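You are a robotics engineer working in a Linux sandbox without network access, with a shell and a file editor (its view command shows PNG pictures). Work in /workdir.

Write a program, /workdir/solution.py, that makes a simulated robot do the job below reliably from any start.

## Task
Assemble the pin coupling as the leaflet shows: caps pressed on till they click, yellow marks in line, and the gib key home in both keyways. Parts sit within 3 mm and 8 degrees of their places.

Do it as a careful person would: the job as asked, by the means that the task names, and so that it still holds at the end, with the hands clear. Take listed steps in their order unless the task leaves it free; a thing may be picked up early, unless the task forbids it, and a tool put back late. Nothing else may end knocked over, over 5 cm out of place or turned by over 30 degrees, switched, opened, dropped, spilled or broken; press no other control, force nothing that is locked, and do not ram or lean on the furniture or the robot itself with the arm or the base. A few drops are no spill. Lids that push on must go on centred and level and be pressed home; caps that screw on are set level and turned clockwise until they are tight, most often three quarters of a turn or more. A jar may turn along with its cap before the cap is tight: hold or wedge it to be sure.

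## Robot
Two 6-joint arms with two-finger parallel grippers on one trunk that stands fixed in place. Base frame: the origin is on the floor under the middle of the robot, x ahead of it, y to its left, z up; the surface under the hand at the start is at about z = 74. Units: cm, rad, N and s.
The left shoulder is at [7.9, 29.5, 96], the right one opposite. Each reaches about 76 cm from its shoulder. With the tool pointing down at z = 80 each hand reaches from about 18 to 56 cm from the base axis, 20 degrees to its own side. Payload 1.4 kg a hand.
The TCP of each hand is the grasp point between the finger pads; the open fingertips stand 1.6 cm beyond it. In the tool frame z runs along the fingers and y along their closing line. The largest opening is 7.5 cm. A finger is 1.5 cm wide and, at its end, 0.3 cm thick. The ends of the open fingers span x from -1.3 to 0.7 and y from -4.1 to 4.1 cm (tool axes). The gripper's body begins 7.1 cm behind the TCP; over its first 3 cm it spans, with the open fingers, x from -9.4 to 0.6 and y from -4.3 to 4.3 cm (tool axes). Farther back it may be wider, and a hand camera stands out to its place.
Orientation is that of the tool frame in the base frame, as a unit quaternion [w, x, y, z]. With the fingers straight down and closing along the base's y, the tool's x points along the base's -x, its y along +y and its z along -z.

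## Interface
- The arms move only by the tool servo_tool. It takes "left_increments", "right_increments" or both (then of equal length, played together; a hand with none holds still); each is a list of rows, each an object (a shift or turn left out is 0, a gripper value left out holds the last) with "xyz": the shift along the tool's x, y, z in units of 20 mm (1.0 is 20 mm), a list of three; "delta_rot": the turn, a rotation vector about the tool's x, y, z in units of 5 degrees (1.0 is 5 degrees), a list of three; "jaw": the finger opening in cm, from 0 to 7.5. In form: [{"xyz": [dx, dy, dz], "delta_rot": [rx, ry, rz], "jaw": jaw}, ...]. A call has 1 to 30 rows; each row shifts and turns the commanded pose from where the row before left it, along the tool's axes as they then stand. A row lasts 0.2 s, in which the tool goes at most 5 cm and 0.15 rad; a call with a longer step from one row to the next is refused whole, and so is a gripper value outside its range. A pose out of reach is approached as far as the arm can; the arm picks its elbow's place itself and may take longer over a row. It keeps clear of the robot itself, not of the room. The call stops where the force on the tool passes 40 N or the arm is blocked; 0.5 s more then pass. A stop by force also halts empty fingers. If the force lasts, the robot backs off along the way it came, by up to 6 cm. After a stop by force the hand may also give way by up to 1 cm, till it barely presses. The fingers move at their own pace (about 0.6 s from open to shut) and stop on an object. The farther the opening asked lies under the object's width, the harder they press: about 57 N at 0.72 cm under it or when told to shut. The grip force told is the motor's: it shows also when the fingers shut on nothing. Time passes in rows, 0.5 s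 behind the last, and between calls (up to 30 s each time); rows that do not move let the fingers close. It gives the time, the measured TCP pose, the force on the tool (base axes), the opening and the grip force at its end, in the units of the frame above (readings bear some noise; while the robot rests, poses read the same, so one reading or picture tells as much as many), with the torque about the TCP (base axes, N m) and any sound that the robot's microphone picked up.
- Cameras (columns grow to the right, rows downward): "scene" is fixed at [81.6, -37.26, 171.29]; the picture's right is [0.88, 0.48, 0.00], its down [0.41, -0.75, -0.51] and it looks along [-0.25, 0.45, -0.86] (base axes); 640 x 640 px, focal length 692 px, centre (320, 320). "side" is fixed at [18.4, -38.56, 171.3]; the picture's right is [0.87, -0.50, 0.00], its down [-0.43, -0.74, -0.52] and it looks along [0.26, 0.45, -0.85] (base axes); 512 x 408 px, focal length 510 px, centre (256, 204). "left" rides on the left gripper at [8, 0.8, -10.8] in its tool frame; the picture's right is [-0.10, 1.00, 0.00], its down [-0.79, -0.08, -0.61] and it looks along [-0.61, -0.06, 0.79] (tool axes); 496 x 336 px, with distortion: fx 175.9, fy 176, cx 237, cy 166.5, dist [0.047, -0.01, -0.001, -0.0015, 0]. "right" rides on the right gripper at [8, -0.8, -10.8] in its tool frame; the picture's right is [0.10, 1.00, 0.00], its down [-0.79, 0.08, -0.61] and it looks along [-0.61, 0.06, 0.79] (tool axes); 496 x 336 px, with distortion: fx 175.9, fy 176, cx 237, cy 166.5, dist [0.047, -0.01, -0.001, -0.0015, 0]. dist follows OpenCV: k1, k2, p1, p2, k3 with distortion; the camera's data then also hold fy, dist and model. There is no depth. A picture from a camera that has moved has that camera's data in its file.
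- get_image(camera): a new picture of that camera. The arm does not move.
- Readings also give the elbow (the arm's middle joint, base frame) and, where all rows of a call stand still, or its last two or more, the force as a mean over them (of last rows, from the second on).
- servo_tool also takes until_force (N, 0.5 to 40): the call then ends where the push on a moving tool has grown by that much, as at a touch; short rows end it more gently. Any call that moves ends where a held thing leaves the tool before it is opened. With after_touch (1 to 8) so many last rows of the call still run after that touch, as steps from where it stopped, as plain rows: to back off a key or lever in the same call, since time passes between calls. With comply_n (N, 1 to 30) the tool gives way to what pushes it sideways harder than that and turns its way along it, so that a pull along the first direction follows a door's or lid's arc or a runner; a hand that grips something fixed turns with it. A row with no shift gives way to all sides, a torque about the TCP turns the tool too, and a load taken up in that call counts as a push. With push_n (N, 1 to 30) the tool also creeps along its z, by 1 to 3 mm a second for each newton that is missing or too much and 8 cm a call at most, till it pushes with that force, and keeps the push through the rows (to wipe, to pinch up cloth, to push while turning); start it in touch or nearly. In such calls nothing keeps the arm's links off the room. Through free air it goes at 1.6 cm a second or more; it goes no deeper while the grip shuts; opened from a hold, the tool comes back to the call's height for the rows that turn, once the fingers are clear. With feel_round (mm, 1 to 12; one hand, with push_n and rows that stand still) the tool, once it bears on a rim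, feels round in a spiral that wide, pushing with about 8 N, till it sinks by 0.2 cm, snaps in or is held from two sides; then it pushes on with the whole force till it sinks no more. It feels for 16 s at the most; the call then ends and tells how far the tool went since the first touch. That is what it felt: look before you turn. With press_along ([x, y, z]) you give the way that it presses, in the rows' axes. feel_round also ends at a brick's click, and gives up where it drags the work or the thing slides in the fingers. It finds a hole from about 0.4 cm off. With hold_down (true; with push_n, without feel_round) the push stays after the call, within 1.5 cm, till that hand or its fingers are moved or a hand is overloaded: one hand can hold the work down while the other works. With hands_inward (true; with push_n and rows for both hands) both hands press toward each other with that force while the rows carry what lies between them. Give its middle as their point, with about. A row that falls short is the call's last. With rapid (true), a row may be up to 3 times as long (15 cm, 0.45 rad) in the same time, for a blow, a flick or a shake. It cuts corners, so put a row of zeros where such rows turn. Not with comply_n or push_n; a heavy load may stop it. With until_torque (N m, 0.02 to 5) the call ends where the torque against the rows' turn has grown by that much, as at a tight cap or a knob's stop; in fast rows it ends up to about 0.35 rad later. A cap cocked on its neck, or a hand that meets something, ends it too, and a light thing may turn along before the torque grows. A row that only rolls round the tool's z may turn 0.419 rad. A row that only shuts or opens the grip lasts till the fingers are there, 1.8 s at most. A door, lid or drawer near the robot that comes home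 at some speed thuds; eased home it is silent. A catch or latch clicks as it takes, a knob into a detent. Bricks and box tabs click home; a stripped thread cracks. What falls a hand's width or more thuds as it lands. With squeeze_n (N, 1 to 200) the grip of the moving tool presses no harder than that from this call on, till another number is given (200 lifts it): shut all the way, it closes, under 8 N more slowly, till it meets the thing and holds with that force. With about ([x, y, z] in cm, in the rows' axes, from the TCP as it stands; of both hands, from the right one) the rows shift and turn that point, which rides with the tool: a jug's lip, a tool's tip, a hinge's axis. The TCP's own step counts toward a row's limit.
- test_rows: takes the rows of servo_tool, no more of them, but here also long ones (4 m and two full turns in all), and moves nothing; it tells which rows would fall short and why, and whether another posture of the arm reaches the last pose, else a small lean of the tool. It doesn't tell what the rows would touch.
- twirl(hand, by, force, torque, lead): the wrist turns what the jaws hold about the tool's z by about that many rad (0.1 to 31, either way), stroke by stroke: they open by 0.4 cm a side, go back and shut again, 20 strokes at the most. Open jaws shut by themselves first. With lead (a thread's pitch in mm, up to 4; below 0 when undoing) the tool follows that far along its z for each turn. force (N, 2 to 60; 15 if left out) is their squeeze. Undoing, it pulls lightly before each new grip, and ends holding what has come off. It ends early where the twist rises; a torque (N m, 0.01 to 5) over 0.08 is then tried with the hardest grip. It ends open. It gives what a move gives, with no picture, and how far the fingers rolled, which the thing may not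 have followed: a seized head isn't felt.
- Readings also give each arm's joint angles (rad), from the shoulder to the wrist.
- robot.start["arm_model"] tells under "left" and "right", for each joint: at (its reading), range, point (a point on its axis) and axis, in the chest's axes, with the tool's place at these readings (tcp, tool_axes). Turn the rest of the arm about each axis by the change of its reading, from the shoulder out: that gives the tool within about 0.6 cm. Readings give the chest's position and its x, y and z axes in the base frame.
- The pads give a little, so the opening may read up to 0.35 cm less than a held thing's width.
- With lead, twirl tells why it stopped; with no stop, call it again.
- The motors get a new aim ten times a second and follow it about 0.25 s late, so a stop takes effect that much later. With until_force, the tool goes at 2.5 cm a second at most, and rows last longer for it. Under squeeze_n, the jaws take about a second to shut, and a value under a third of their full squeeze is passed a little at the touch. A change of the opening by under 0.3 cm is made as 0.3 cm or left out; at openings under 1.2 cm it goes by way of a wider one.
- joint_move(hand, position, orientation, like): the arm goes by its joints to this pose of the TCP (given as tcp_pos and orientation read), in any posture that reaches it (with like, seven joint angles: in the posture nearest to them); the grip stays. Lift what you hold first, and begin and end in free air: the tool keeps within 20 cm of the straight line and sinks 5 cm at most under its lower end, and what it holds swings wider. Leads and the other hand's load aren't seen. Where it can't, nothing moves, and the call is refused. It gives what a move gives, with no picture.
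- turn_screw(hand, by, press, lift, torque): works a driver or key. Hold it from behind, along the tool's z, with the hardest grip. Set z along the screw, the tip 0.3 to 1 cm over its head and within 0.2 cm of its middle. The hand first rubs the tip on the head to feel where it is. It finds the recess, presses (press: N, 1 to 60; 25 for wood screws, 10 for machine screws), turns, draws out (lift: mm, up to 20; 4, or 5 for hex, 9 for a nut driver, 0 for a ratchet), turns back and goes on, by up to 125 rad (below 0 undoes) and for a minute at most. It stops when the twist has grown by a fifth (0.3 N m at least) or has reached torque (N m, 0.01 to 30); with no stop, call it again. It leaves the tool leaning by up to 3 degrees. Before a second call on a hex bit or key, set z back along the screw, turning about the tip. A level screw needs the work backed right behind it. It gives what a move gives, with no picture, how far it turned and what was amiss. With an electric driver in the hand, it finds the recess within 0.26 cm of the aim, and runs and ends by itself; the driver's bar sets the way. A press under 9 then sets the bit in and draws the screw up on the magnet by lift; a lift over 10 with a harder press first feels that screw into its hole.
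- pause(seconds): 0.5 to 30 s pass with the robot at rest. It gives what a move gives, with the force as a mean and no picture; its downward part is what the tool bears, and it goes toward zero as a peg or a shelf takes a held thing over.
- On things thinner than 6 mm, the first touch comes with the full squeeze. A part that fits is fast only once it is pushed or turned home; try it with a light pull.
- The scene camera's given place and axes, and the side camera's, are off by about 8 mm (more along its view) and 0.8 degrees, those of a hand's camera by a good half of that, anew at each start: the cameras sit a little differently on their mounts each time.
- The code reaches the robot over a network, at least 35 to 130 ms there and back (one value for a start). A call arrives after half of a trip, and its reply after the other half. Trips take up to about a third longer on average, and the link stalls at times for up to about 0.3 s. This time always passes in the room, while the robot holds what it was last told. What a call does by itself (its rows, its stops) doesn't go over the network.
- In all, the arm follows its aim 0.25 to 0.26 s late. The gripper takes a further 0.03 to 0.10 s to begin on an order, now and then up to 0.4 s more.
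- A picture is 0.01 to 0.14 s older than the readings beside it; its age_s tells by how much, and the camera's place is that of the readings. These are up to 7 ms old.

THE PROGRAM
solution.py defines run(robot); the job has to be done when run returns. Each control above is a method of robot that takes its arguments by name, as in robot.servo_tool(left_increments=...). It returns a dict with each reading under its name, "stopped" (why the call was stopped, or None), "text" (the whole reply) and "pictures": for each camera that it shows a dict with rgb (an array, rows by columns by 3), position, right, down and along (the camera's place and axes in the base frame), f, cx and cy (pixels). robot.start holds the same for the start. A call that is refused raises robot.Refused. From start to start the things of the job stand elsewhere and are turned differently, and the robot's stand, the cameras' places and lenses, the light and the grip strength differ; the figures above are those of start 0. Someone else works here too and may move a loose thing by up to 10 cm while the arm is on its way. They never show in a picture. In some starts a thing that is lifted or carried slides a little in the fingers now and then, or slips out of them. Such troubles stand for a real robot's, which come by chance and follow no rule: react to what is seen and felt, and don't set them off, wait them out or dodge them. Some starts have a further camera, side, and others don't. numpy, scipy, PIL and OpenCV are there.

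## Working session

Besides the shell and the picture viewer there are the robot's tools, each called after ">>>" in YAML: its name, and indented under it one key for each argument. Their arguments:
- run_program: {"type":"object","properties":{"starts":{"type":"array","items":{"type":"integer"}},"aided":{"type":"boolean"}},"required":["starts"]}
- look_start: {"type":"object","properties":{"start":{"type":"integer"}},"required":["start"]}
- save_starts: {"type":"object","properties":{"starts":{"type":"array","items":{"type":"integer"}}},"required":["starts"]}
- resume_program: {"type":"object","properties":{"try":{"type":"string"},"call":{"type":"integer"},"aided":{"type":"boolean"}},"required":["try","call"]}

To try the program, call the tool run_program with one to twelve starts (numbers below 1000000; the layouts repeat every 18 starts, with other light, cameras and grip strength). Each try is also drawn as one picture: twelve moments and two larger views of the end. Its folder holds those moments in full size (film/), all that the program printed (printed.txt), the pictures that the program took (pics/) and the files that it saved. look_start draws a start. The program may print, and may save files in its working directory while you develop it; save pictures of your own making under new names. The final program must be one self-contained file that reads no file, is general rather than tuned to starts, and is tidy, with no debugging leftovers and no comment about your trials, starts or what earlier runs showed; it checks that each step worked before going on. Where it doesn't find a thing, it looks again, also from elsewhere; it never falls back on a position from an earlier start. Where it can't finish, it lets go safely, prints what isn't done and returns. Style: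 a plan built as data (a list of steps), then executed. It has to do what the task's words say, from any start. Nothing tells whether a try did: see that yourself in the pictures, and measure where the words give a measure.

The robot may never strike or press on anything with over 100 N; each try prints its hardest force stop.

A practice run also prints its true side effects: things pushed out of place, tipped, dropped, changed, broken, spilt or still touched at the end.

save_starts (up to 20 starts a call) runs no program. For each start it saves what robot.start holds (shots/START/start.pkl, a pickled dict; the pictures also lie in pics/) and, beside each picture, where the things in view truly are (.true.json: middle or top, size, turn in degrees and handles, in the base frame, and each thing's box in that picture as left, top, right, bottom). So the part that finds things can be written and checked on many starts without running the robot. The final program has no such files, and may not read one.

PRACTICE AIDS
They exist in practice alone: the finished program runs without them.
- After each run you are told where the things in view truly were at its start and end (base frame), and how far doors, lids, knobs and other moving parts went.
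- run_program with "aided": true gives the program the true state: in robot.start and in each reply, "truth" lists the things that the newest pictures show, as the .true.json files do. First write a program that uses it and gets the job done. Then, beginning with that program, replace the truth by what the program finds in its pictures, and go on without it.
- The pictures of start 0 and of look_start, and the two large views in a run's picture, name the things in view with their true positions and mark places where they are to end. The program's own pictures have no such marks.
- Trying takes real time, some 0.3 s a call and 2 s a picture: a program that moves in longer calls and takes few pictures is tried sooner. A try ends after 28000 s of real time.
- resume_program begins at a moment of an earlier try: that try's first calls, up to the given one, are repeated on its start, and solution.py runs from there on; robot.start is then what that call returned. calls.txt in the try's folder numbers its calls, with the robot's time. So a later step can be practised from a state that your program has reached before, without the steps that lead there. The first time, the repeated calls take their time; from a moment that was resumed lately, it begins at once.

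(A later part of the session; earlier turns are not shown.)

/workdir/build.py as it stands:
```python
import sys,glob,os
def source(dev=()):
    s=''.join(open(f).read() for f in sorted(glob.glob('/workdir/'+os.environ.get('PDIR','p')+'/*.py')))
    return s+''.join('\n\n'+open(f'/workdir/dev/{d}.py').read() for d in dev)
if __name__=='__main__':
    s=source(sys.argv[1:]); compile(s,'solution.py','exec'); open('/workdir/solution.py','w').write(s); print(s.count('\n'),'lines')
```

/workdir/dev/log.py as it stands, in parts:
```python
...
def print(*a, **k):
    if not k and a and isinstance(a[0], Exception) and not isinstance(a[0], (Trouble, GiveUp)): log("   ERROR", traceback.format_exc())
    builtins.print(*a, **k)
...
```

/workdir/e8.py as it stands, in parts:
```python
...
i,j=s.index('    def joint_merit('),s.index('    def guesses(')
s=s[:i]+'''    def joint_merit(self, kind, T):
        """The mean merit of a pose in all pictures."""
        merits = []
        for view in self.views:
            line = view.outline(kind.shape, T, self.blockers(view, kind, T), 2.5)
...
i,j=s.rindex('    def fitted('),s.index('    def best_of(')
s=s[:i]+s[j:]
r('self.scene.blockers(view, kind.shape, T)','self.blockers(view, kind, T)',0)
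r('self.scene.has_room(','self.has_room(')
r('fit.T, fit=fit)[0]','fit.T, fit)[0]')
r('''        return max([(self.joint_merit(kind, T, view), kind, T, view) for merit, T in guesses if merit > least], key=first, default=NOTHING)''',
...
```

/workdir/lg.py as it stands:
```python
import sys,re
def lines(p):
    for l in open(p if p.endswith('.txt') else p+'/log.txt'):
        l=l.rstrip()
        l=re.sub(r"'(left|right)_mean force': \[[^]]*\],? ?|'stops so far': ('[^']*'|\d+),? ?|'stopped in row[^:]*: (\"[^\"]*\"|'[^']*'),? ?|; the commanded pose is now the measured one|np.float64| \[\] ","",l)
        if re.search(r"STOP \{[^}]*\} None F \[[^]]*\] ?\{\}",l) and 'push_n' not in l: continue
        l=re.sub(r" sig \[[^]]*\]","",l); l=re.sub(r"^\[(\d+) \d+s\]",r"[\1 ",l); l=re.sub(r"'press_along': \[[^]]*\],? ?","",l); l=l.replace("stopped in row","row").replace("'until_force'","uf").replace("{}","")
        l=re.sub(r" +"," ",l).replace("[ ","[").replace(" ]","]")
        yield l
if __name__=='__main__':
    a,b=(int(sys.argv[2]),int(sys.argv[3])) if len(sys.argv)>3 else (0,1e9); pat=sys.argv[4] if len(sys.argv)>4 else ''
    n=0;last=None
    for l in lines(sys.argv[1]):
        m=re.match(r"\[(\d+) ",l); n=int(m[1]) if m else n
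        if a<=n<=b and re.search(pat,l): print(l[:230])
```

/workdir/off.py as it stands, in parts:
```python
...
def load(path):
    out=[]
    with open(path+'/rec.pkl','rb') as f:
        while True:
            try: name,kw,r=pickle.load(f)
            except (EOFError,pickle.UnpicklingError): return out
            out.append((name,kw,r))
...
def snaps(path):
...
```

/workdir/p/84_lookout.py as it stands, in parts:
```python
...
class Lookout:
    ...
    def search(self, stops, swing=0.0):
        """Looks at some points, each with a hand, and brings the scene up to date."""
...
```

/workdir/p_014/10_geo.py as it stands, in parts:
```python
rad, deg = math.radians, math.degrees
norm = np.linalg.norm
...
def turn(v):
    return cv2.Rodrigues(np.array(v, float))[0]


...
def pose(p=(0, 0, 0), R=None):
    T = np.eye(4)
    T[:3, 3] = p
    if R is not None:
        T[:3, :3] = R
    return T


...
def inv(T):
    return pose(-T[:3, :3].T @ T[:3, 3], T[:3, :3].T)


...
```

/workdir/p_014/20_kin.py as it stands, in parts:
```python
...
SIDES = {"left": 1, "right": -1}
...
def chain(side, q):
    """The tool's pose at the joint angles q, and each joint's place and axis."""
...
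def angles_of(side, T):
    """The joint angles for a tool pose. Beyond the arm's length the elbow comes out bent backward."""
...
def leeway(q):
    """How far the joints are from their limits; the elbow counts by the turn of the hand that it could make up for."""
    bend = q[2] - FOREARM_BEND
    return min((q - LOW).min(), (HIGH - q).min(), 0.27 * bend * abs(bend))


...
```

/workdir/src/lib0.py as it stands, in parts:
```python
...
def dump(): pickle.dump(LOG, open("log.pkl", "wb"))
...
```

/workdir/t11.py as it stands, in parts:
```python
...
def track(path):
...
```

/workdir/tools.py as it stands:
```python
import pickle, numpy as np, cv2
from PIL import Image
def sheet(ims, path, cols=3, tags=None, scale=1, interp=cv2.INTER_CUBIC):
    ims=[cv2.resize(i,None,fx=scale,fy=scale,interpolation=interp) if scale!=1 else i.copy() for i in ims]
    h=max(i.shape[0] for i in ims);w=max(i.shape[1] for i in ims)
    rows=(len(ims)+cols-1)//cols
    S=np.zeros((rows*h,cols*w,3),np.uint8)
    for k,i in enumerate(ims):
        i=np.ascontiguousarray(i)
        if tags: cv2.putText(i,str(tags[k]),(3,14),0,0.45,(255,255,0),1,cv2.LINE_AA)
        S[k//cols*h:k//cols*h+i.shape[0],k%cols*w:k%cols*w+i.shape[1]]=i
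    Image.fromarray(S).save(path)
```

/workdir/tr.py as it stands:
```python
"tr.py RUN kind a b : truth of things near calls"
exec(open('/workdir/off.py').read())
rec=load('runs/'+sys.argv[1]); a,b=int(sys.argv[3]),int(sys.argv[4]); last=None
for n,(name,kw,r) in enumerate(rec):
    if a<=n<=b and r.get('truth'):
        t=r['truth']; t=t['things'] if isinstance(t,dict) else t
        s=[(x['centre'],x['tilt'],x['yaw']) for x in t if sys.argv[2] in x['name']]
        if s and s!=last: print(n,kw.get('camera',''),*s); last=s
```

```bash
cd /workdir && python3 lg.py runs/015_start92 60 135; python3 tr.py runs/015_start92 "centring piece" 100 120 | head -20; sed -n 1,200p off.py | grep -n "^def " 
```

```text
[60 obs off [1.17 -0.23 11.55] lean 1.0 low:0.80/1 cen:0.67/1 | low:0.69/2 cen:0.60/1
[63 obs off [0.11 0.69 9.08] lean 0.9 low:0.80/2 cen:0.69/0 | low:0.70/2 cen:0.64/1
[64 STOP {uf: 8.0} row 8 (left hand): force F [-5.7 6. 0.3]
[66 obs off [0.4 0.14 1.24] lean 1.0 low:0.81/1 cen:0.71/0 | low:0.69/2 cen:0.58/0
[66 insert -> True {'feel': False}
[70 obs off [0.46 -0.07 0.96] lean 0.1 low:0.79/1 cen:0.69/2 | low:0.70/2 cen:0.51/1
[70 judge 1.68 [1.74, 1.54] at [0.37 0.28 0.96] lean 0
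[70 LAY pin [41.03 -19.94 74.88] axis [0.77 0.27 0.57]
[70 PICK pin [45.66 3.8 73.96] right tilt 46 head 30 open 2.4 cost 0.9
[73 confirm [45.6 3.8 73.92] rate/sur (0.54, 0.4)
[75 confirm [45.64 3.82 73.9] rate/sur (0.49, 0.7)
[80 picked w 0.86 F 52.3 grip err mm/deg [-1.1 -0. -0.33 -0. 0.1 -0.33]
[82 PUT pin [39.29 -20.56 74.41] () None
[84 obs off [4.42 2.16 31.58] lean 1.0 low:0.83/9 pin:0.44/0
[85 STOP {uf: 8.0} row 16 (right hand): force F [2.6 1.1 0.3]
[86 obs off [-0.26 -1.13 -0.95] lean 1.2 low:0.81/1 pin:0.40/0
[86 insert -> True {'feel': False}
[88 forget pin [39.29 -20.56 74.41]
[88 LAID
[88 STEP pin 1
[99 FOUND ('pin', array([41.89, -20.23, 74.7]), 'axis', array([0.94, 0.3 , -0.15]), 1.35, [0.28, 0.52, None])
[99 FOUND ('washer', array([45.28, -6. , 79.41]), 'axis', array([0., 0., 1.]), 1.06, [0.53, None, 0.72])
[99 forget washer [45.28 -6. 79.21]
[99 SEARCHED [('lower ', [45, -7], 1.7), ('upper ', [33, -22], 1.8), ('leafle', [66, -22], 1.7), ('washer', [40, 19], 2.0), ('pin ra', [33, 21], 1.9), ('key ra', [53, 19], 1.9), ('washer', [40, 22], 1.3), ('washer', [39, 27], 1.4)
[105 forget pin [39.75 -20.9 75.04]
[105 INSPECTED ('pin', array([41.86, -20.24, 74.74]), 'axis', array([0.95, 0.27, -0.15]), 1.45, [0.48, 0.67, 0.38])
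[105 PICK pin [39.72 -20.86 75.07] lying right tilt -25 head 16 open 2.4 cost 3.4
[107 confirm [39.72 -20.87 75.06] rate/sur (0.53, 1.0)
[109 confirm [39.74 -20.86 75.06] rate/sur (0.54, 0.5)
[110 STOP {uf: 14.0} row 5 (right hand): force F [5.7 1.2 2.2]
[112 STOP {uf: 14.0} row 2 (right hand): force F [-0.7 0.2 5.7]
[114 STOP {uf: 14.0} row 2 (right hand): the force on the tool passed its limit at 265 N (the readings are from after the stop) F [6.2 1.7 -0.7]
[115 TROUBLE the right hand can't reach that far
[115 PICK pin [57.8 -7.32 74.] right tilt 33 head 30 open 2.4 cost 0.7
[117 confirm [57.69 -7.29 74.] rate/sur (0.67, 0.1)
[119 confirm [57.69 -7.29 74.] rate/sur (0.55, 0.1)
[124 picked w 0.86 F 53.5 grip err mm/deg [-1.66 0. 0.57 0. -0.57 -0.09]
[126 PUT pin [47.66 -4.49 77.81] (1.3,) lower half
[128 watch from [-16.12 28.67 10.34] right tilt 31 head 29
[130 obs off [0.09 1.46 35.72] lean 1.0 low:0.84/0 pin:0.52/3 | low:0.75/1 pin:0.35/1
[133 obs off [0.71 -0.8 18.49] lean 0.6 low:0.80/1 pin:0.45/1 | low:0.74/2
8:def draw(view,placed,S=2,box=None,flip=False,blockers=None,colour=(0,255,0)):
20:def around(view,p,r):
25:def truth_of(i):
33:def report(S,truth):
55:def load(path):
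62:def unpack(r):
85:def snaps(path):
94:def view_of(s):
99:def crop(s,p=None,r=3,S=320,outline=True):
103:def load_pk(path):Traceback (most recent call last):
  File "/workdir/tr.py", line 3, in <module>
    rec=load('runs/'+sys.argv[1]); a,b=int(sys.argv[3]),int(sys.argv[4]); last=None
  File "<string>", line 57, in load
FileNotFoundError: [Errno 2] No such file or directory: 'runs/runs/015_start92/rec.pkl'
```

```bash
cd /workdir && cat > t80.py <<'EOF'
"print raw calls"
from off import *
rec=load('runs/'+sys.argv[1]); a,b=int(sys.argv[2]),int(sys.argv[3])
for i in range(a,b+1):
    name,kw,r=rec[i]
    if name!='servo_tool': continue
    h=[n for n in SIDES if n+'_increments' in kw][0]; rows=kw[h+'_increments']
    print(i,h[0],len(rows),{k:v for k,v in kw.items() if 'incr' not in k and 'along' not in k},'sum',np.sum([x.get('xyz',[0,0,0]) for x in rows],0)*2,np.sum([x.get('delta_rot',[0,0,0]) for x in rows],0)*5,'|',r[h+'_tcp_pos'],r[h+'_joint angles'],'F',r[h+'_ft_force'],'w',r[h+'_grip_width'],'elb',r[h+'_elbow'],str(r['stopped'])[:70])
EOF
python3 t80.py 015_start92 106 115; sed -n 85,110p off.py; cat p/20_kin.py
```

```text
106 r 21 {} sum [ 1.08 -5.85  2.32] [   1.55   24.71 -110.99] | [43.52, -18.74, 77.25] [0.291, 1.232, 0.0, 0.833, 1.415, 1.562, -0.037] F [-5.5, -2.3, 0.5] w 3.04 elb [31.78, -22.2, 104.78] None
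108 r 1 {} sum [0.86 0.47 0.32] [-0.28  2.67 -0.88] | [43.12, -18.38, 76.91] [0.302, 1.241, 0.0, 0.836, 1.417, 1.555, -0.04] F [-0.1, -0.4, -0.6] w 2.42 elb [31.8, -21.98, 104.6] None
110 r 5 {'until_force': 14.0} sum [-1.17 -0.1   1.18] [-0.09  0.96 -0.16] | [45.25, -17.71, 75.31] [0.302, 1.312, 0.0, 0.723, 1.391, 1.555, -0.051] F [1.5, 0.0, 2.3] w 2.42 elb [32.32, -21.8, 102.71] stopped in row 5 (right hand): the force on the tool changed by as muc
112 r 2 {'until_force': 14.0} sum [ 1.56 -0.06  0.58] [-0.9   5.22  1.55] | [45.33, -17.8, 75.29] [0.3, 1.312, 0.0, 0.721, 1.391, 1.555, -0.052] F [-4.9, -1.0, 5.8] w 2.42 elb [32.31, -21.9, 102.7] stopped in row 2 (right hand): the force on the tool changed by as muc
114 r 2 {'until_force': 14.0} sum [ 1.31 -0.02  0.47] [-0.4   5.42  1.43] | [51.35, -16.75, 73.56] [0.295, 1.611, 0.0, 0.112, 1.501, 1.555, -0.18] F [2.0, 0.5, -0.6] w 2.42 elb [33.2, -21.69, 94.9] stopped in row 2 (right hand): the force on the tool passed its limit 
def snaps(path):
    import os
    if os.path.exists(path+'/snap.pkl'): return pickle.load(open(path+'/snap.pkl','rb'))
    rec,out=load(path),[]
    with open(path+'/meta.pkl','rb') as f:
        while True:
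            try: s=pickle.load(f)
            except (EOFError,pickle.UnpicklingError): return out
            r=rec[s['n']][2]; out.append({**s,'picture':r['pictures'][s['camera']],'truth':r.get('truth')})
def view_of(s):
    f=R(); f.T=s['T']; v=View({**s['picture'],'rgb':cv2.imdecode(s['picture']['rgb'],cv2.IMREAD_COLOR)},f); v.table_colour=s['colour']
    v.placed=[(KINDS[t['kind']].shape,t['T']) for t in s['things']]
    v.hands=[(gripper(round(h['width'],2)),h['T']) for h in s['hands'].values()]
    return v
def crop(s,p=None,r=3,S=320,outline=True):
    v=view_of(s)
    if p is None: p=[carry(t['T'],KINDS[t['kind']].shape.middle) for t in s['things'] if t['wanted']][-1]
    return draw(v,v.placed+v.hands if outline else [],S,around(v,p,r),flip=s['camera'] in SIDES)
def load_pk(path):
    sh={f"{k.name}{i}":x for k in FIXTURES+PARTS+(LEAFLET,) for i,x in enumerate((k,*k.holds))}
    p=pickle.Unpickler(open(path,'rb')); p.persistent_load=lambda k: None if k=='robot' else sh[k] if k in sh else globals()[k]
    return p.load()


# ---------------------------------------------------------------- the arms' geometry

SIDES = {"left": 1, "right": -1}
LINKS = (((6, 0, 96), Z, 0), ((2, 0, 0), Y, 0), ((0, 0, 26.4), Y, -math.pi / 2),
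         ((24.5, 0, 6), Y, -math.pi / 2), ((0, 0, -7.4), X, 0), ((0, 0, 0), Z, 0))
UPPER_ARM, FOREARM, FOREARM_BEND = 26.4, math.hypot(24.5, 6), math.atan2(6, 24.5)
WRIST_TO_TCP = np.array([4.4, 0, 16.63])
WRIST_MOTOR = 7.0     # how far it stands out along the fifth joint's axis
LOW = np.array([-2.58, -1.53, -3.0, -1.53, -1.53, -2.05])
HIGH = np.array([2.58, 2.05, 3.05, 1.53, 1.53, 2.05])
DOWN = np.diag([-1.0, 1.0, -1.0])


def root_of(side):
    return np.array([6.0, 30.0 * side, 96.0])


def chain(side, q):
    """The tool's pose at the joint angles q, and each joint's place and axis."""
    p, R, places, axes = 30.0 * side * Y, np.eye(3), [], []
    for (link, axis, zero), angle in zip(LINKS, q):
        p = p + R @ link
        R = R @ turn(axis * (angle + zero))
        places.append(p)
        axes.append(R @ axis)
    return pose(p + R @ DOWN @ WRIST_TO_TCP, R @ DOWN), np.array(places), np.array(axes)


def angles_of(side, T):
    """The joint angles for a tool pose. Beyond the arm's length the elbow comes out bent backward."""
    wrist = T[:3, 3] - T[:3, :3] @ WRIST_TO_TCP - root_of(side)
    swing = azimuth(wrist)
    M = turn(-swing * Z) @ T[:3, :3] @ DOWN
    pitch = math.atan2(M[0, 2], M[2, 2])
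    u, v = math.hypot(*wrist[:2]) - 2 + 7.4 * math.sin(pitch), wrist[2] + 7.4 * math.cos(pitch)
    c = (u * u + v * v - UPPER_ARM ** 2 - FOREARM ** 2) / (2 * UPPER_ARM * FOREARM)
    bend = math.acos(max(c, -1)) if c <= 1 else -math.acosh(c)
    shoulder = math.atan2(u, v) - math.atan2(FOREARM * math.sin(bend), UPPER_ARM + FOREARM * math.cos(bend))
    elbow = bend + FOREARM_BEND
    return np.array([swing, shoulder, elbow, pitch - shoulder - elbow + math.pi,
                     -math.asin(np.clip(M[1, 2], -1, 1)), math.atan2(M[1, 0], M[1, 1])])


def leeway(q):
    """How far the joints are from their limits; the elbow counts by the turn of the hand that it could make up for."""
    bend = q[2] - FOREARM_BEND
    return min((q - LOW).min(), (HIGH - q).min(), 0.27 * bend * abs(bend))


def attitude(heading, tilt):
    """The fingers point down and, by tilt, toward the heading; they close on a level line across it."""
    return turn(heading * Z) @ turn(-tilt * Y) @ DOWN


def tilt_of(T):
    return math.atan2(-T[2, 0], -T[2, 2])


def sag_rates(places, axes, tool, load):
    """The torque of the arm's weight and its load on joints 2 to 5, each as a share of its usual size."""
    masses = np.array([1.2, 1.0, 0.45, 0.4, 0.7, load])
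    centres = np.array([places[1:3].mean(0), places[2:4].mean(0), places[3:5].mean(0),
                        places[4], carry(tool, (-4.4, 0, -9.6)), tool[:3, 3]])
    torques = [0.098 * masses[j - 1:] @ np.cross(centres[j - 1:] - places[j], -Z) @ axes[j] for j in range(1, 5)]
    return np.array(torques) / (8, 5, 1, 1)


def mount_of(side):
    """The hand camera's nominal pose in the tool frame."""
    along = unit(np.array([-0.609, -0.060 * side, 0.791]))
    right = unit(np.cross(along, Z))
    return pose((8, 0.8 * side, -10.8), np.c_[right, np.cross(along, right), along])
```

```bash
cd /workdir && cat >> t80.py <<'EOF'
    if len(sys.argv)>4: print('    ',[(np.array(x.get('xyz',[0,0,0]))*2,np.array(x.get('delta_rot',[0,0,0]))*5) for x in rows][:3]); print('    ',r['text'][:int(sys.argv[4])].replace('\n',' / '))
EOF
python3 t80.py 015_start92 112 114 420; python3 - <<'EOF'
from off import *
for s in snaps('runs/015_start92'):
    if 107<=s['n']<=116:
        h=s['hands']['right']; print(s['n'],h['T'][:3,3],'q',h['q'],'true',h['true_q'],'lee %.3f %.3f'%(leeway(h['q']),leeway(h['true_q'])),'err',deg(1)*h['errors'][:10])
EOF
```

```text
112 r 2 {'until_force': 14.0} sum [ 1.56 -0.06  0.58] [-0.9   5.22  1.55] | [45.33, -17.8, 75.29] [0.3, 1.312, 0.0, 0.721, 1.391, 1.555, -0.052] F [-4.9, -1.0, 5.8] w 2.42 elb [32.31, -21.9, 102.7] stopped in row 2 (right hand): the force on the tool changed by as muc
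     [(array([ 0.88, -0.05,  0.26]), array([-0.71,  2.8 ,  1.11])), (array([ 0.68, -0.02,  0.32]), array([-0.19,  2.41,  0.44]))]
     clock: 187.2 / left_tcp_pos: [32.7, 33.38, 98.51] / left_orientation: [0.079, -0.072, 0.994, -0.013] / left_ft_force: [0.3, -0.1, -0.5] / left_ft_torque: [0.03, 0.01, -0.01] / left_grip_width: 7.49 / left_finger_force: 0.1 / left_joint angles: [-0.15, 0.01, 0.0, 1.78, 1.194, 1.532, -0.003] / left_elbow: [8.22, 30.31, 122.4] / right_tcp_pos: [45.33, -17.8, 75.29] / right_orientation: [-0.141, -0.172, 0.975, -0.01] / right_ft_force: [-4.9, 
114 r 2 {'until_force': 14.0} sum [ 1.31 -0.02  0.47] [-0.4   5.42  1.43] | [51.35, -16.75, 73.56] [0.295, 1.611, 0.0, 0.112, 1.501, 1.555, -0.18] F [2.0, 0.5, -0.6] w 2.42 elb [33.2, -21.69, 94.9] stopped in row 2 (right hand): the force on the tool passed its limit 
     [(array([ 0.75, -0.  ,  0.21]), array([-0.22,  2.92,  0.94])), (array([ 0.56, -0.02,  0.27]), array([-0.18,  2.5 ,  0.49]))]
     clock: 190.2 / left_tcp_pos: [32.73, 33.39, 98.52] / left_orientation: [0.08, -0.072, 0.994, -0.012] / left_ft_force: [0.5, -0.1, 0.3] / left_ft_torque: [0.0, -0.01, -0.03] / left_grip_width: 7.49 / left_finger_force: 0.1 / left_joint angles: [-0.15, 0.01, 0.0, 1.78, 1.192, 1.532, -0.003] / left_elbow: [8.22, 30.31, 122.4] / right_tcp_pos: [51.35, -16.75, 73.56] / right_orientation: [-0.041, -0.234, 0.971, 0.005] / right_ft_force: [2.0, 0
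107 [ 42.72 -20.33  77.95] q [0.29 1.23 0.84 1.41 0.01 0.04] true [ 0.26  1.23  0.83  1.47 -0.01  0.01] lee 0.097 0.056 err [-1.51 -0.18 -1.51  3.84 -1.04 -1.31  0.4   1.37  0.27  0.03]
109 [ 42.34 -20.05  77.58] q [0.3  1.24 0.83 1.42 0.02 0.04] true [ 0.27  1.25  0.83  1.48 -0.01  0.01] lee 0.095 0.049 err [-1.5  -0.15 -1.5   3.84 -1.04 -1.3   0.38  1.34  0.28  0.05]
111 [ 44.27 -19.43  75.94] q [0.3  1.31 0.72 1.39 0.01 0.05] true [ 0.28  1.32  0.72  1.46 -0.01  0.02] lee 0.063 0.062 err [-1.49 -0.01 -1.67  3.88 -1.04 -1.28  0.33  1.39  0.28  0.05]
113 [ 44.31 -19.41  75.92] q [0.3  1.31 0.72 1.39 0.02 0.05] true [ 0.28  1.32  0.72  1.45 -0.01  0.03] lee 0.063 0.063 err [-1.48  0.07 -1.76  3.89 -1.03 -1.27  0.3   1.41  0.29  0.06]
115 [ 50.12 -18.5   73.79] q [0.3  1.49 0.36 1.37 0.01 0.18] true [ 0.27  1.49  0.36  1.44 -0.01  0.15] lee 0.004 0.004 err [-1.48  0.07 -1.76  3.89 -1.03 -1.27  0.3   1.41  0.29  0.06]
```

```bash
cd /workdir && cat > t81.py <<'EOF'
"dump per-call tracking: q after, commanded q (from last reading + rows)"
from off import *
import glob
out=[]
for run in sorted(glob.glob('runs/01[345]_*')):
    try: rec=load(run)
    except Exception as e: continue
    last=rec[0][2]
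    for i,(name,kw,r) in enumerate(rec):
        if name=='servo_tool' and 'refused' not in r:
            h=[n for n in SIDES if n+'_increments' in kw][0]
            def T_of(r):
                w,x,y,z=r[h+'_orientation']; return pose(r[h+'_tcp_pos'],Rotation.from_quat([x,y,z,w]).as_matrix())
            T=T_of(last)
            for x in kw[h+'_increments']: T=T@pose(np.array(x.get('xyz',[0,0,0]))*2.,turn(np.radians(np.array(x.get('delta_rot',[0,0,0]))*5.)))
            out.append((run[5:],i,h,bool(r['stopped']),'push_n' in kw,angles_of(SIDES[h],T_of(last)),angles_of(SIDES[h],T),angles_of(SIDES[h],T_of(r)),norm((T-T_of(r))[:3,3]),[l[:200] for l in r['text'].split('\n') if 'allow' in l]))
        if 'left_tcp_pos' in r: last=r
pickle.dump(out,open('v/track.pkl','wb')); print(len(out))
EOF
time python3 t81.py; python3 - <<'EOF'
import pickle,numpy as np
np.set_printoptions(precision=2,suppress=True,linewidth=200)
o=pickle.load(open('/workdir/v/track.pkl','rb'))
a=[x for x in o if max(x[6][3],x[7][3])>1.36 and not x[4]]
print(len(a))
for x in sorted(a,key=lambda x:-x[6][3])[:28]: print(x[0],x[1],x[2][0],'S'*x[3],'cmd',x[6],'got-cmd',x[7]-x[6],'%.1f'%x[8],[t[:60] for t in x[9]])
EOF
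```

```text
11827
85
015_start92 114 r S cmd [0.3  1.39 0.61 1.52 0.02 0.03] got-cmd [ 0.    0.1  -0.25 -0.15 -0.    0.15] 7.7 ["right joints allow a turn about the tool's z of: [0.524, -0."]
015_start92 112 r S cmd [0.29 1.36 0.67 1.48 0.02 0.03] got-cmd [ 0.01 -0.05  0.05 -0.1  -0.01  0.02] 1.7 ["right joints allow a turn about the tool's z of: [2.094, -1."]
015_start92 154 r  cmd [0.29 1.36 0.67 1.48 0.03 0.04] got-cmd [ 0.   -0.05  0.1  -0.07 -0.01  0.01] 0.2 ["right joints allow a turn about the tool's z of: [2.094, -2."]
015_start96 368 r  cmd [ 0.23  1.3   0.69  1.48  0.26 -0.55] got-cmd [-0.   -0.    0.01 -0.01  0.01 -0.01] 0.1 ["right joints allow a turn about the tool's z of: [1.396, -0."]
015_start96 377 r  cmd [ 0.24  1.3   0.69  1.48  0.28 -0.57] got-cmd [-0.    0.01 -0.02  0.01 -0.    0.  ] 0.3 ["right joints allow a turn about the tool's z of: [1.396, -2."]
015_start92 110 r S cmd [0.3  1.35 0.69 1.48 0.02 0.04] got-cmd [ 0.   -0.04  0.04 -0.08 -0.    0.01] 1.6 ["right joints allow a turn about the tool's z of: [2.094, -2."]
015_start96 366 r  cmd [ 0.25  1.26  0.75  1.47  0.27 -0.57] got-cmd [ 0.   -0.02  0.02 -0.02  0.    0.  ] 0.3 ["right joints allow a turn about the tool's z of: [1.396, -2."]
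014_start81 742 l  cmd [-0.39  0.95  0.8   1.47 -0.51 -1.62] got-cmd [ 0.   -0.    0.   -0.   -0.01  0.  ] 0.2 ["left joints allow a turn about the tool's z of: [0.349, -0.1"]
015_start105 111 l  cmd [-0.53  1.21  0.65  1.47  0.4   1.91] got-cmd [ 0.   -0.02  0.04 -0.03 -0.   -0.  ] 0.3 ["left joints allow a turn about the tool's z of: [0.175, 0.0]"]
015_start92 157 r  cmd [0.29 1.26 0.76 1.46 0.02 0.05] got-cmd [-0.    0.    0.01 -0.05 -0.   -0.  ] 1.1 ["right joints allow a turn about the tool's z of: [0.0, 0.0]"]
015_start92 158 r  cmd [0.29 1.27 0.76 1.45 0.01 0.05] got-cmd [ 0.   -0.03  0.05 -0.04  0.   -0.  ] 0.2 ["right joints allow a turn about the tool's z of: [2.094, -2."]
015_start92 152 r  cmd [0.3  1.25 0.83 1.45 0.01 0.05] got-cmd [ 0.    0.   -0.01 -0.04  0.   -0.01] 1.0 ["right joints allow a turn about the tool's z of: [2.094, -2."]
014_start88 681 l  cmd [-0.62  0.98  0.58  1.45 -0.19 -0.96] got-cmd [-0.   -0.02  0.03 -0.01  0.   -0.01] 0.3 ["left joints allow a turn about the tool's z of: [1.047, -0.1"]
015_start92 106 r  cmd [0.3  1.23 0.83 1.45 0.02 0.04] got-cmd [-0.   -0.    0.01 -0.04 -0.01 -0.  ] 0.8 ["right joints allow a turn about the tool's z of: [2.094, -2."]
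015_start92 108 r  cmd [0.3  1.24 0.84 1.45 0.02 0.04] got-cmd [-0.   -0.   -0.   -0.03  0.   -0.  ] 0.7 ["right joints allow a turn about the tool's z of: [2.094, -2."]
015_start99 872 l  cmd [-0.61  0.78  0.94  1.45 -0.05 -1.93] got-cmd [-0.    0.01 -0.02  0.02 -0.01  0.01] 0.3 ["left joints allow a turn about the tool's z of: [0.0, -0.349"]
015_start105 106 l  cmd [-0.53  1.2   0.67  1.45  0.4   1.91] got-cmd [-0.   -0.01  0.    0.01 -0.    0.  ] 0.5 ["left joints allow a turn about the tool's z of: [0.175, 0.0]"]
015_start91 678 l  cmd [-0.38  0.85  0.86  1.45 -0.01  1.93] got-cmd [-0.   -0.01  0.    0.   -0.   -0.01] 0.3 ["left joints allow a turn about the tool's z of: [0.349, 0.0]"]
015_start92 150 r  cmd [0.29 1.23 0.83 1.44 0.01 0.03] got-cmd [ 0.   -0.   -0.01 -0.03  0.    0.01] 1.0 ["right joints allow a turn about the tool's z of: [2.094, -2."]
014_start85 220 r  cmd [0.06 0.52 1.49 1.44 0.75 1.96] got-cmd [-0.   -0.   -0.    0.   -0.   -0.01] 0.1 ["right joints allow a turn about the tool's z of: [4.189, 0.0"]
015_start96 372 r  cmd [ 0.24  1.34  0.7   1.44  0.28 -0.57] got-cmd [-0.   -0.01  0.01 -0.01 -0.01  0.01] 0.2 ["right joints allow a turn about the tool's z of: [1.396, -2."]
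014_start89 739 r  cmd [ 0.39  0.89  0.81  1.43  0.13 -1.72] got-cmd [ 0.    0.01 -0.03  0.02 -0.01  0.  ] 0.1 ["right joints allow a turn about the tool's z of: [0.175, -0."]
015_start90 852 l  cmd [-0.32  0.77  0.96  1.43  0.    1.85] got-cmd [ 0.   -0.   -0.    0.   -0.01 -0.01] 0.1 ["left joints allow a turn about the tool's z of: [0.524, -0.1"]
014_start89 754 r  cmd [ 0.37  0.97  0.73  1.43  0.13 -1.94] got-cmd [-0.   -0.01  0.02 -0.03  0.   -0.  ] 0.3 ["right joints allow a turn about the tool's z of: [0.0, -0.34"]
014_start88 685 l  cmd [-0.61  0.97  0.62  1.43 -0.19 -0.98] got-cmd [-0.    0.   -0.   -0.    0.    0.01] 0.1 ["left joints allow a turn about the tool's z of: [1.047, -0.1"]
014_start76 736 r  cmd [ 0.41  0.88  0.98  1.43 -0.38 -1.94] got-cmd [-0.    0.   -0.01  0.    0.    0.01] 0.1 ["right joints allow a turn about the tool's z of: [0.0, -0.34"]
014_start88 699 l  cmd [-0.61  0.96  0.62  1.43 -0.19 -0.97] got-cmd [-0.    0.03 -0.05  0.04  0.   -0.  ] 0.2 ["left joints allow a turn about the tool's z of: [1.047, -0.1"]
015_start96 374 r  cmd [ 0.24  1.33  0.71  1.43  0.28 -0.56] got-cmd [-0. -0.  0. -0. -0.  0.] 0.1 ["right joints allow a turn about the tool's z of: [1.396, -2."]
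real	0m10.163s
user	0m4.558s
sys	0m1.643s
```

```bash
cd /workdir && python3 - <<'EOF'
from off import *
import glob
for run in sorted(glob.glob('runs/01[45]_*')):
    M=[]
    with open(run+'/meta.pkl','rb') as f:
        while True:
            try: M.append(pickle.load(f))
            except Exception: break
    s=''
    for n in SIDES:
        q=np.array([m['hands'][n]['q'] for m in M[40:]]); t=np.array([m['hands'][n]['true_q'] for m in M[40:]]); k=t[:,3].argmax()
        s+=' | %s q3 max %.2f true %.2f (q5 %.1f) off %.1f'%(n[0],q[:,3].max(),t[k,3],t[k,5],deg(M[-1]['hands'][n]['errors'][3]))
    if re.search(r'true 1\.(4[3-9]|5)',s) if (re:=__import__('re')) else 0: print(run[5:],s)
r=load('runs/015_start92')[0][2]
print([ (j['range']) for j in r['arm_model']['right']['joints']] if 'joints' in r['arm_model']['right'] else r['arm_model']['right'])
EOF
python3 t80.py 015_start92 150 158 | cut -c1-230
```

```text
014_start76  | l q3 max 1.19 true 1.21 (q5 -0.0) off 0.9 | r q3 max 1.43 true 1.45 (q5 -2.0) off 1.1
014_start79  | l q3 max 1.34 true 1.36 (q5 -0.0) off 0.1 | r q3 max 1.36 true 1.45 (q5 1.8) off 5.1
014_start81  | l q3 max 1.46 true 1.45 (q5 -1.7) off -0.6 | r q3 max 1.29 true 1.29 (q5 1.9) off 0.5
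014_start88  | l q3 max 1.46 true 1.46 (q5 -1.0) off -0.9 | r q3 max 1.33 true 1.34 (q5 2.0) off 0.5
015_start100  | l q3 max 1.38 true 1.37 (q5 -2.0) off -0.3 | r q3 max 1.41 true 1.47 (q5 2.0) off 3.4
015_start105  | l q3 max 1.46 true 1.42 (q5 2.0) off -1.9 | r q3 max 1.35 true 1.43 (q5 2.0) off 4.7
015_start91  | l q3 max 1.45 true 1.43 (q5 2.0) off -0.8 | r q3 max 1.42 true 1.40 (q5 1.8) off -0.6
015_start92  | l q3 max 1.38 true 1.37 (q5 -1.9) off -0.3 | r q3 max 1.42 true 1.48 (q5 0.0) off 3.8
015_start96  | l q3 max 1.33 true 1.35 (q5 0.0) off 1.6 | r q3 max 1.48 true 1.51 (q5 -0.6) off 1.5
015_start99  | l q3 max 1.47 true 1.46 (q5 -2.0) off -0.4 | r q3 max 1.29 true 1.30 (q5 -1.4) off 0.9
{'at': [0.17034, 0.08116, 0.0, 1.75528, 1.29992, 1.56469, 0.1665], 'range': [[-2.58309, 3.01942], [-1.53589, 2.05949], [0.0, 0.0], [0.03491, 3.05433], [-1.53589, 1.53589], [0.03491, 3.10669], [-2.05949, 2.05949]], 'point': [[6.0, -30.0, -4.09], [7.97, -29.66, 0.0], [7.97, -29.66, 0.0], [10.08, -29.3, 26.31], [34.93, -25.02, 25.67], [38.86, -24.35, 18.29], [34.98, -24.99, 14.74]], 'axis': [[0.0, 0.0, 1.0], [-0.1695, 0.9855, 0.0], [0.0, 0.0, 0.0], [-0.1695, 0.9855, 0.0], [-0.1695, 0.9855, 0.0], [-0.9855, -0.1695, -0.0052], [0.0041, 0.0069, -1.0]], 'slides': [False, False, False, False, False, False, False], 'tcp': [30.64, -24.92, 1.62], 'tool_axes': [[-1.0, -0.0039, -0.0041], [-0.0039, 1.0, 0.0068], [0.0041, 0.0069, -1.0]]}
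150 r 23 {} sum [13.4   7.85 10.24] [-20.45  10.2  133.83] | [43.91, -18.37, 77.43] [0.297, 1.232, 0.0, 0.817, 1.414, 1.557, -0.04] F [-1.6, 0.4, -0.1] w 2.96 elb [31.7, -22.2, 104.8] None
152 r 2 {} sum [ 1.24 -0.02  0.63] [-0.18  3.71 -0.52] | [43.37, -18.55, 76.7] [0.297, 1.25, 0.0, 0.824, 1.415, 1.557, -0.045] F [-6.7, -2.7, 0.2] w 2.38 elb [31.9, -22.1, 104.29] None
154 r 4 {'until_force': 14.0} sum [-0.99  0.05  1.05] [-0.63  1.25  0.67] | [43.85, -18.43, 75.24] [0.295, 1.3, 0.0, 0.777, 1.407, 1.553, -0.044] F [3.7, 1.1, 3.1] w 2.38 elb [32.29, -22.01, 103.0] None
156 r 1 {'squeeze_n': 200} sum [0 0 0] [0 0 0] | [43.84, -18.44, 75.22] [0.293, 1.3, 0.0, 0.777, 1.407, 1.553, -0.045] F [-5.6, -0.8, 4.8] w 0.9 elb [32.29, -22.01, 103.0] None
157 r 4 {} sum [ 0.75  0.09 -2.26] [ 0.01 -0.14 -0.  ] | [44.52, -18.21, 76.74] [0.295, 1.264, 0.0, 0.775, 1.41, 1.553, -0.042] F [2.4, 0.7, -2.3] w 0.9 elb [32.0, -22.1, 104.03] None
158 r 2 {} sum [ 0.87 -0.09  0.05] [ 0.33  2.48 -0.14] | [43.85, -18.44, 77.09] [0.295, 1.244, 0.0, 0.808, 1.417, 1.557, -0.04] F [3.7, 0.6, -3.0] w 0.9 elb [31.8, -22.09, 104.5] None
```

```bash
cd /workdir && python3 - <<'EOF'
import pickle,numpy as np
np.set_printoptions(precision=3,suppress=True,linewidth=200)
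o=pickle.load(open('/workdir/v/track.pkl','rb'))
a=[x for x in o if not x[3] and not x[4] and abs(x[6]-x[5]).max()>1e-4]
m=np.array([x[7]-x[6] for x in a]); print(len(a),np.percentile(abs(m),[50,90,99,99.8],axis=0))
b=sorted(a,key=lambda x:-abs(x[7]-x[6])[[0,3,4,5]].max())[:22]
np.set_printoptions(precision=2)
for x in b: print(x[0],x[1],x[2][0],'cmd',x[6],'got-cmd',x[7]-x[6],'%.1f'%x[8])
EOF
```

```text
9596 [[0.002 0.004 0.005 0.006 0.003 0.004]
 [0.005 0.013 0.015 0.018 0.01  0.01 ]
 [0.01  0.025 0.031 0.038 0.023 0.018]
 [0.014 0.031 0.047 0.052 0.05  0.023]]
015_start92 162 r cmd [ 0.16  0.58  2.2  -0.7   1.1   0.55] got-cmd [ 0.14  0.25 -1.01  2.17 -1.09 -0.51] 13.8
015_start92 160 r cmd [ 0.16  0.59  2.2  -0.73  1.11  0.53] got-cmd [ 0.14  0.62 -1.36  2.16 -1.09 -0.49] 12.3
015_start92 161 r cmd [ 0.16  0.58  2.2  -0.7   1.1   0.55] got-cmd [ 0.14  0.54 -1.27  2.14 -1.09 -0.51] 11.6
015_start92 163 r cmd [-0.08 -0.02  1.77  1.13  0.02  0.02] got-cmd [ 0.01  0.03 -0.09  0.12 -0.02  0.  ] 1.6
015_start105 722 r cmd [ 0.81  0.93  1.32  0.58 -0.8   1.83] got-cmd [-0.01  0.02  0.   -0.    0.12  0.01] 2.8
014_start79 283 r cmd [ 0.34  0.65  2.03  0.56  0.53 -1.24] got-cmd [ 0.    0.01  0.01 -0.11 -0.04  0.02] 2.0
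013_start85 101 r cmd [0.35 1.09 0.64 1.35 0.83 1.33] got-cmd [ 0.    0.01  0.01 -0.05 -0.11 -0.03] 2.1
014_start83 318 r cmd [-0.14  0.01  1.77  1.24  0.    0.04] got-cmd [ 0.03  0.04 -0.1   0.09 -0.05 -0.03] 1.6
015_start105 626 r cmd [ 0.34  1.19  0.69  1.07  0.7  -1.74] got-cmd [ 0.01  0.01  0.03 -0.01 -0.09 -0.  ] 2.5
015_start96 564 l cmd [-0.22  1.23  0.7   0.97 -0.78  1.93] got-cmd [-0.    0.01 -0.    0.01  0.08  0.01] 1.8
014_start84 751 r cmd [0.54 0.98 0.89 0.87 0.59 0.9 ] got-cmd [ 0.   -0.   -0.01  0.02 -0.07 -0.  ] 1.0
015_start92 154 r cmd [0.29 1.36 0.67 1.48 0.03 0.04] got-cmd [ 0.   -0.05  0.1  -0.07 -0.01  0.01] 0.2
015_start90 703 r cmd [0.57 1.03 0.82 0.75 0.7  0.8 ] got-cmd [ 0.   -0.04  0.06 -0.03 -0.07  0.01] 1.0
015_start99 382 r cmd [ 0.3   1.3   0.67  1.26  0.44 -1.37] got-cmd [-0.    0.    0.04 -0.07  0.    0.01] 1.3
013_start85 141 r cmd [0.36 1.22 0.43 1.4  0.92 1.43] got-cmd [ 0.    0.06 -0.1   0.07 -0.01 -0.  ] 0.7
015_start91 446 l cmd [-0.17  1.03  1.18  0.8  -0.83  1.77] got-cmd [-0.01  0.01  0.01 -0.03  0.07  0.01] 1.6
015_start105 622 r cmd [ 0.33  1.21  0.73  1.05  0.75 -1.74] got-cmd [ 0.01  0.    0.05 -0.07 -0.03 -0.01] 1.6
015_start105 839 l cmd [-0.98  0.72  1.93 -0.58 -0.   -0.06] got-cmd [-0.   -0.01 -0.02  0.06 -0.    0.01] 0.4
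015_start95 619 r cmd [ 0.17  0.76  1.63  0.8   0.78 -1.5 ] got-cmd [ 0.01  0.01  0.02 -0.06 -0.06 -0.01] 1.7
013_start81 111 r cmd [ 0.7   0.88  1.06  0.66 -0.24 -0.35] got-cmd [-0.   -0.01 -0.01  0.06  0.03  0.  ] 1.1
014_start85 724 r cmd [ 0.79  0.84  1.39  0.76 -0.58  1.87] got-cmd [-0.    0.01  0.    0.03  0.06  0.  ] 1.6
015_start93 832 r cmd [0.29 0.94 0.95 1.14 0.38 1.24] got-cmd [-0.    0.01  0.04 -0.06  0.    0.01] 1.4
```

```bash
cd /workdir && python3 t80.py 015_start92 159 164 | cut -c1-230; python3 - <<'EOF'
from off import *
rec=load('runs/015_start92')
for i in (157,160,163): print(i,[l[:330] for l in rec[i][2]['text'].split('\n') if not l.startswith(('left_','right_','chest','clock'))])
EOF
python3 lg.py runs/015_start92 156 166
```

```text
160 r 25 {} sum [ 1.82  5.01 -3.54] [-39.68 -81.71 -62.88] | [43.38, -18.54, 78.13] [0.295, 1.206, 0.0, 0.848, 1.424, 1.555, -0.042] F [2.9, 0.9, -2.1] w 0.9 elb [31.51, -22.19, 105.4] None
161 r 25 {} sum [ 1.23  4.75 -2.4 ] [-39.25 -81.74 -63.11] | [42.47, -18.83, 80.38] [0.297, 1.124, 0.0, 0.923, 1.436, 1.555, -0.042] F [2.7, 1.0, -2.3] w 0.9 elb [30.7, -22.5, 107.4] None
162 r 22 {} sum [-6.52  5.46  0.54] [-39.18 -81.92 -63.2 ] | [38.15, -19.95, 87.35] [0.3, 0.833, 0.0, 1.196, 1.47, 1.555, -0.038] F [4.0, 1.4, -1.4] w 0.9 elb [26.49, -23.62, 113.8] None
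163 r 8 {} sum [  7.18 -11.37 -11.78] [ -0.51 -35.16  22.07] | [33.68, -32.22, 100.73] [-0.073, 0.016, 0.0, 1.686, 1.248, 1.576, -0.019] F [2.9, -0.3, 1.6] w 0.9 elb [8.41, -30.2, 122.38] None
164 r 17 {} sum [-9.69 14.92 26.88] [-59.08 -54.13 -63.68] | [47.07, -9.64, 85.31] [0.155, 0.593, 0.0, 2.201, -0.71, 0.473, -0.539] F [-0.4, -0.3, 0.6] w 0.9 elb [22.48, -27.41, 117.9] None
157 ["right joints allow a turn about the tool's z of: [0.0, 0.0]", 'stops so far: 1, the hardest at 265 N']
160 ['right hand out of reach, approached as far as the arm can: row 1 (row 1: joint 4 at its end (1 is at the shoulder); short by 1.1 cm and 0.0 rad)', "right joints allow a turn about the tool's z of: [2.094, -2.094]", 'stops so far: 1, the hardest at 265 N']
163 ["right joints allow a turn about the tool's z of: [2.094, -2.094]", 'stops so far: 1, the hardest at 265 N']
[156 picked w 0.9 F 52.7 grip err mm/deg [-0.38 -0. -0.81 -0. 1.89 -0.01]
[159 PUT pin [47.54 -9.3 77.82] (1.3,) lower half
[160 STOP None F [-0.8 -0.2 -5.2]{'right hand out of reach, approached as far as the arm can': 'row 1 (row 1: joint 4 at its end (1 is at the shoulder); short by 1.1 cm and 0.0 rad)'}
[161 STOP None F [-1. -0.1 -5.4]{'right hand out of reach, approached as far as the arm can': 'row 2 (row 2: joint 4 at its end (1 is at the shoulder); short by 3.6 cm and 0.0 rad)'}
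[162 STOP None F [0.3 0.3 -4.5]{'right hand out of reach, approached as far as the arm can': 'row 3 (row 3: joint 4 at its end (1 is at the shoulder); short by 1.2 cm and 0.0 rad)'}
[165 watch from [-21.08 13.47 14.3] right tilt 75 head 73
```

```bash
cd /workdir && cat > t82.py <<'EOF'
"true hand poses (via the base's true pose) against readings"
from off import *
def metas(run):
    M=[]
    with open('runs/'+run+'/meta.pkl','rb') as f:
        while True:
            try: M.append(pickle.load(f))
            except Exception: return M
def data(run):
    rec=load('runs/'+run); up=[t for _,_,r in rec[::-1] for t in (r.get('truth') or []) if t['name'].startswith('upper')][0]
    B=pose(np.r_[np.round(up['centre'][:2]),74.],turn(math.pi*Z)); out={n:[] for n in SIDES}; last={n:np.zeros(6) for n in SIDES}
    if abs(up['centre'][2]-81.9)>.3: return None
    for m in metas(run)[30:]:
        b=[t for t in m['things'] if t['kind']=='lower half'][0]
        if m['camera'] in SIDES and b['fit'] and b['fit'][1]>.6:
            n=m['camera']; h=m['hands'][n]
            if norm(h['q']-last[n])>.05 and norm(m['T'][:3,3]-b['T'][:3,3])<35:
                last[n]=h['q']; out[n].append((h['q'],B@inv(b['T'])@h['T'],h['T'],m['n']))
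    return out
if __name__=='__main__':
  for run in sys.argv[1:]:
    D=data(run)
    for n,d in D.items():
        s=SIDES[n]; q=np.array([x[0] for x in d]); e=np.array([angles_of(s,x[1])-x[0] for x in d]); dp=np.array([(x[1]-chain(s,x[0])[0])[:3,3] for x in d]); w=np.array([(x[1]-x[2])[:3,3] for x in d])
        print(run,n,len(d),'pos err mean',dp.mean(0),'sd',dp.std(0),'world shift',w.mean(0))
        for lo,hi in ((0,.9),(.9,1.2),(1.2,1.6),(1.6,2),(2,3)):
            k=(q[:,2]>lo)&(q[:,2]<=hi)
            if k.sum(): print('   elbow %.2f n%d'%(q[k,2].mean(),k.sum()),np.degrees(e[k].mean(0)).round(1),'sd',np.degrees(e[k].std(0)).round(1))
EOF
python3 t82.py 015_start92 015_start105 015_start100
```

```text
015_start92 left 53 pos err mean [-0.09 -0.1   0.24] sd [0.1  0.11 0.18] world shift [0.66 0.95 0.08]
   elbow 0.89 n1 [-0.9 -1.3  1.6 -1.2  2.6  0.2] sd [0. 0. 0. 0. 0. 0.]
   elbow 1.07 n24 [-0.9 -0.7  0.8 -0.7  2.4  0.1] sd [0.2 0.4 0.6 0.4 0.2 0.1]
   elbow 1.36 n14 [-0.9 -0.7  0.7 -0.5  2.4  0. ] sd [0.1 0.3 0.4 0.4 0.2 0.2]
   elbow 1.71 n6 [-0.9 -0.9  0.5 -0.4  2.3  0.3] sd [0.1 0.1 0.3 0.3 0.2 0.1]
   elbow 2.35 n8 [-1.1 -1.   0.8 -0.4  2.6  0.2] sd [0.2 0.1 0.3 0.3 0.1 0.1]
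015_start92 right 172 pos err mean [ 0.23 -1.1  -0.4 ] sd [0.27 0.45 0.47] world shift [0.94 0.89 0.09]
   elbow 0.81 n10 [ -0.6   6.6 -13.3  10.3  -1.5  -0.8] sd [0.2 1.1 2.5 1.7 0.3 0.4]
   elbow 1.09 n27 [-0.8  4.2 -7.5  7.5 -1.4 -0.5] sd [0.3 0.4 1.2 0.8 0.2 0.2]
   elbow 1.39 n37 [-0.7  3.2 -5.5  6.4 -1.2 -0.5] sd [0.3 0.3 0.7 0.6 0.3 0.3]
   elbow 1.81 n40 [-1.3  2.3 -3.5  5.4 -0.8 -0.1] sd [0.5 0.5 0.9 0.5 0.5 0.5]
   elbow 2.20 n58 [-1.3  1.8 -3.2  5.7 -0.8  0.1] sd [0.8 0.4 0.8 1.2 0.5 0.8]
015_start105 left 68 pos err mean [-0.39  0.    0.32] sd [0.2  0.25 0.26] world shift [0.09 1.93 0.07]
   elbow 0.72 n10 [ 0.3 -4.3  8.3 -5.8 -1.2  2.3] sd [0.4 1.1 2.3 1.3 0.2 0.3]
   elbow 1.01 n22 [ 0.4 -2.9  5.3 -4.1 -1.3  2.1] sd [0.3 0.2 0.5 0.3 0.1 0.3]
   elbow 1.41 n12 [ 0.2 -2.3  3.7 -3.2 -1.3  2.3] sd [0.2 0.1 0.2 0.2 0.1 0.3]
   elbow 1.81 n17 [ 0.2 -2.   3.2 -2.8 -1.4  2. ] sd [0.4 0.5 0.4 0.3 0.4 0.2]
   elbow 2.08 n7 [ 0.4 -2.4  3.  -2.7 -1.5  2. ] sd [0.3 0.1 0.2 0.2 0.2 0.3]
015_start105 right 125 pos err mean [ 0.27 -0.95 -0.93] sd [0.41 0.47 0.46] world shift [0.57 1.96 0.05]
   elbow 0.70 n15 [ -0.3  15.1 -29.9  20.5  -0.9   3.7] sd [ 0.5  5.7 11.8  6.8  0.3  0.4]
   elbow 1.01 n25 [-0.6  5.4 -9.2  8.7 -0.5  3.8] sd [0.4 0.6 1.4 0.9 0.3 0.6]
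   elbow 1.37 n40 [-0.6  4.  -6.6  7.5 -0.5  3.8] sd [0.5 0.5 0.8 0.8 0.4 0.6]
   elbow 1.81 n28 [-1.3  2.9 -4.5  7.  -0.3  4.3] sd [0.4 0.4 0.9 1.  0.5 0.5]
   elbow 2.20 n17 [-1.4  2.7 -4.1  6.5 -0.3  4.2] sd [0.4 0.4 0.4 0.9 0.5 0.4]
015_start100 left 89 pos err mean [-0.11  0.02  0.18] sd [0.11 0.14 0.11] world shift [0.23 0.85 0.06]
   elbow 0.73 n16 [-0.2 -1.3  2.2 -1.5  0.9  0.4] sd [0.1 0.4 0.9 0.5 0.2 0.1]
   elbow 1.05 n27 [-0.2 -0.8  1.1 -0.7  0.9  0.3] sd [0.2 0.2 0.4 0.3 0.2 0.2]
   elbow 1.39 n17 [-0.3 -0.6  0.7 -0.3  0.9  0.4] sd [0.2 0.1 0.3 0.2 0.1 0.1]
   elbow 1.77 n9 [-0.3 -0.7  0.5 -0.3  0.8  0.4] sd [0.3 0.1 0.2 0.2 0.1 0.3]
   elbow 2.17 n20 [-0.4 -0.8  0.6 -0.2  0.9  0.3] sd [0.3 0.2 0.2 0.3 0.2 0.1]
015_start100 right 106 pos err mean [ 0.19 -0.95 -0.48] sd [0.18 0.22 0.41] world shift [0.46 0.76 0.06]
   elbow 0.81 n6 [-1.5  4.8 -9.2  8.   2.1  2.8] sd [0.3 1.2 2.7 1.9 0.3 0.3]
   elbow 1.05 n10 [-1.6  3.  -5.2  5.7  2.5  2.8] sd [0.1 0.3 0.4 0.3 0.3 0.1]
   elbow 1.34 n34 [-1.7  2.4 -4.   5.1  2.7  2.9] sd [0.2 0.2 0.4 0.4 0.2 0.2]
   elbow 1.83 n29 [-1.9  1.7 -3.   4.7  2.6  3. ] sd [0.2 0.3 0.4 0.5 0.5 0.3]
   elbow 2.22 n27 [-2.   1.4 -2.6  4.7  2.5  3. ] sd [0.3 0.3 0.4 0.4 0.4 0.3]
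```

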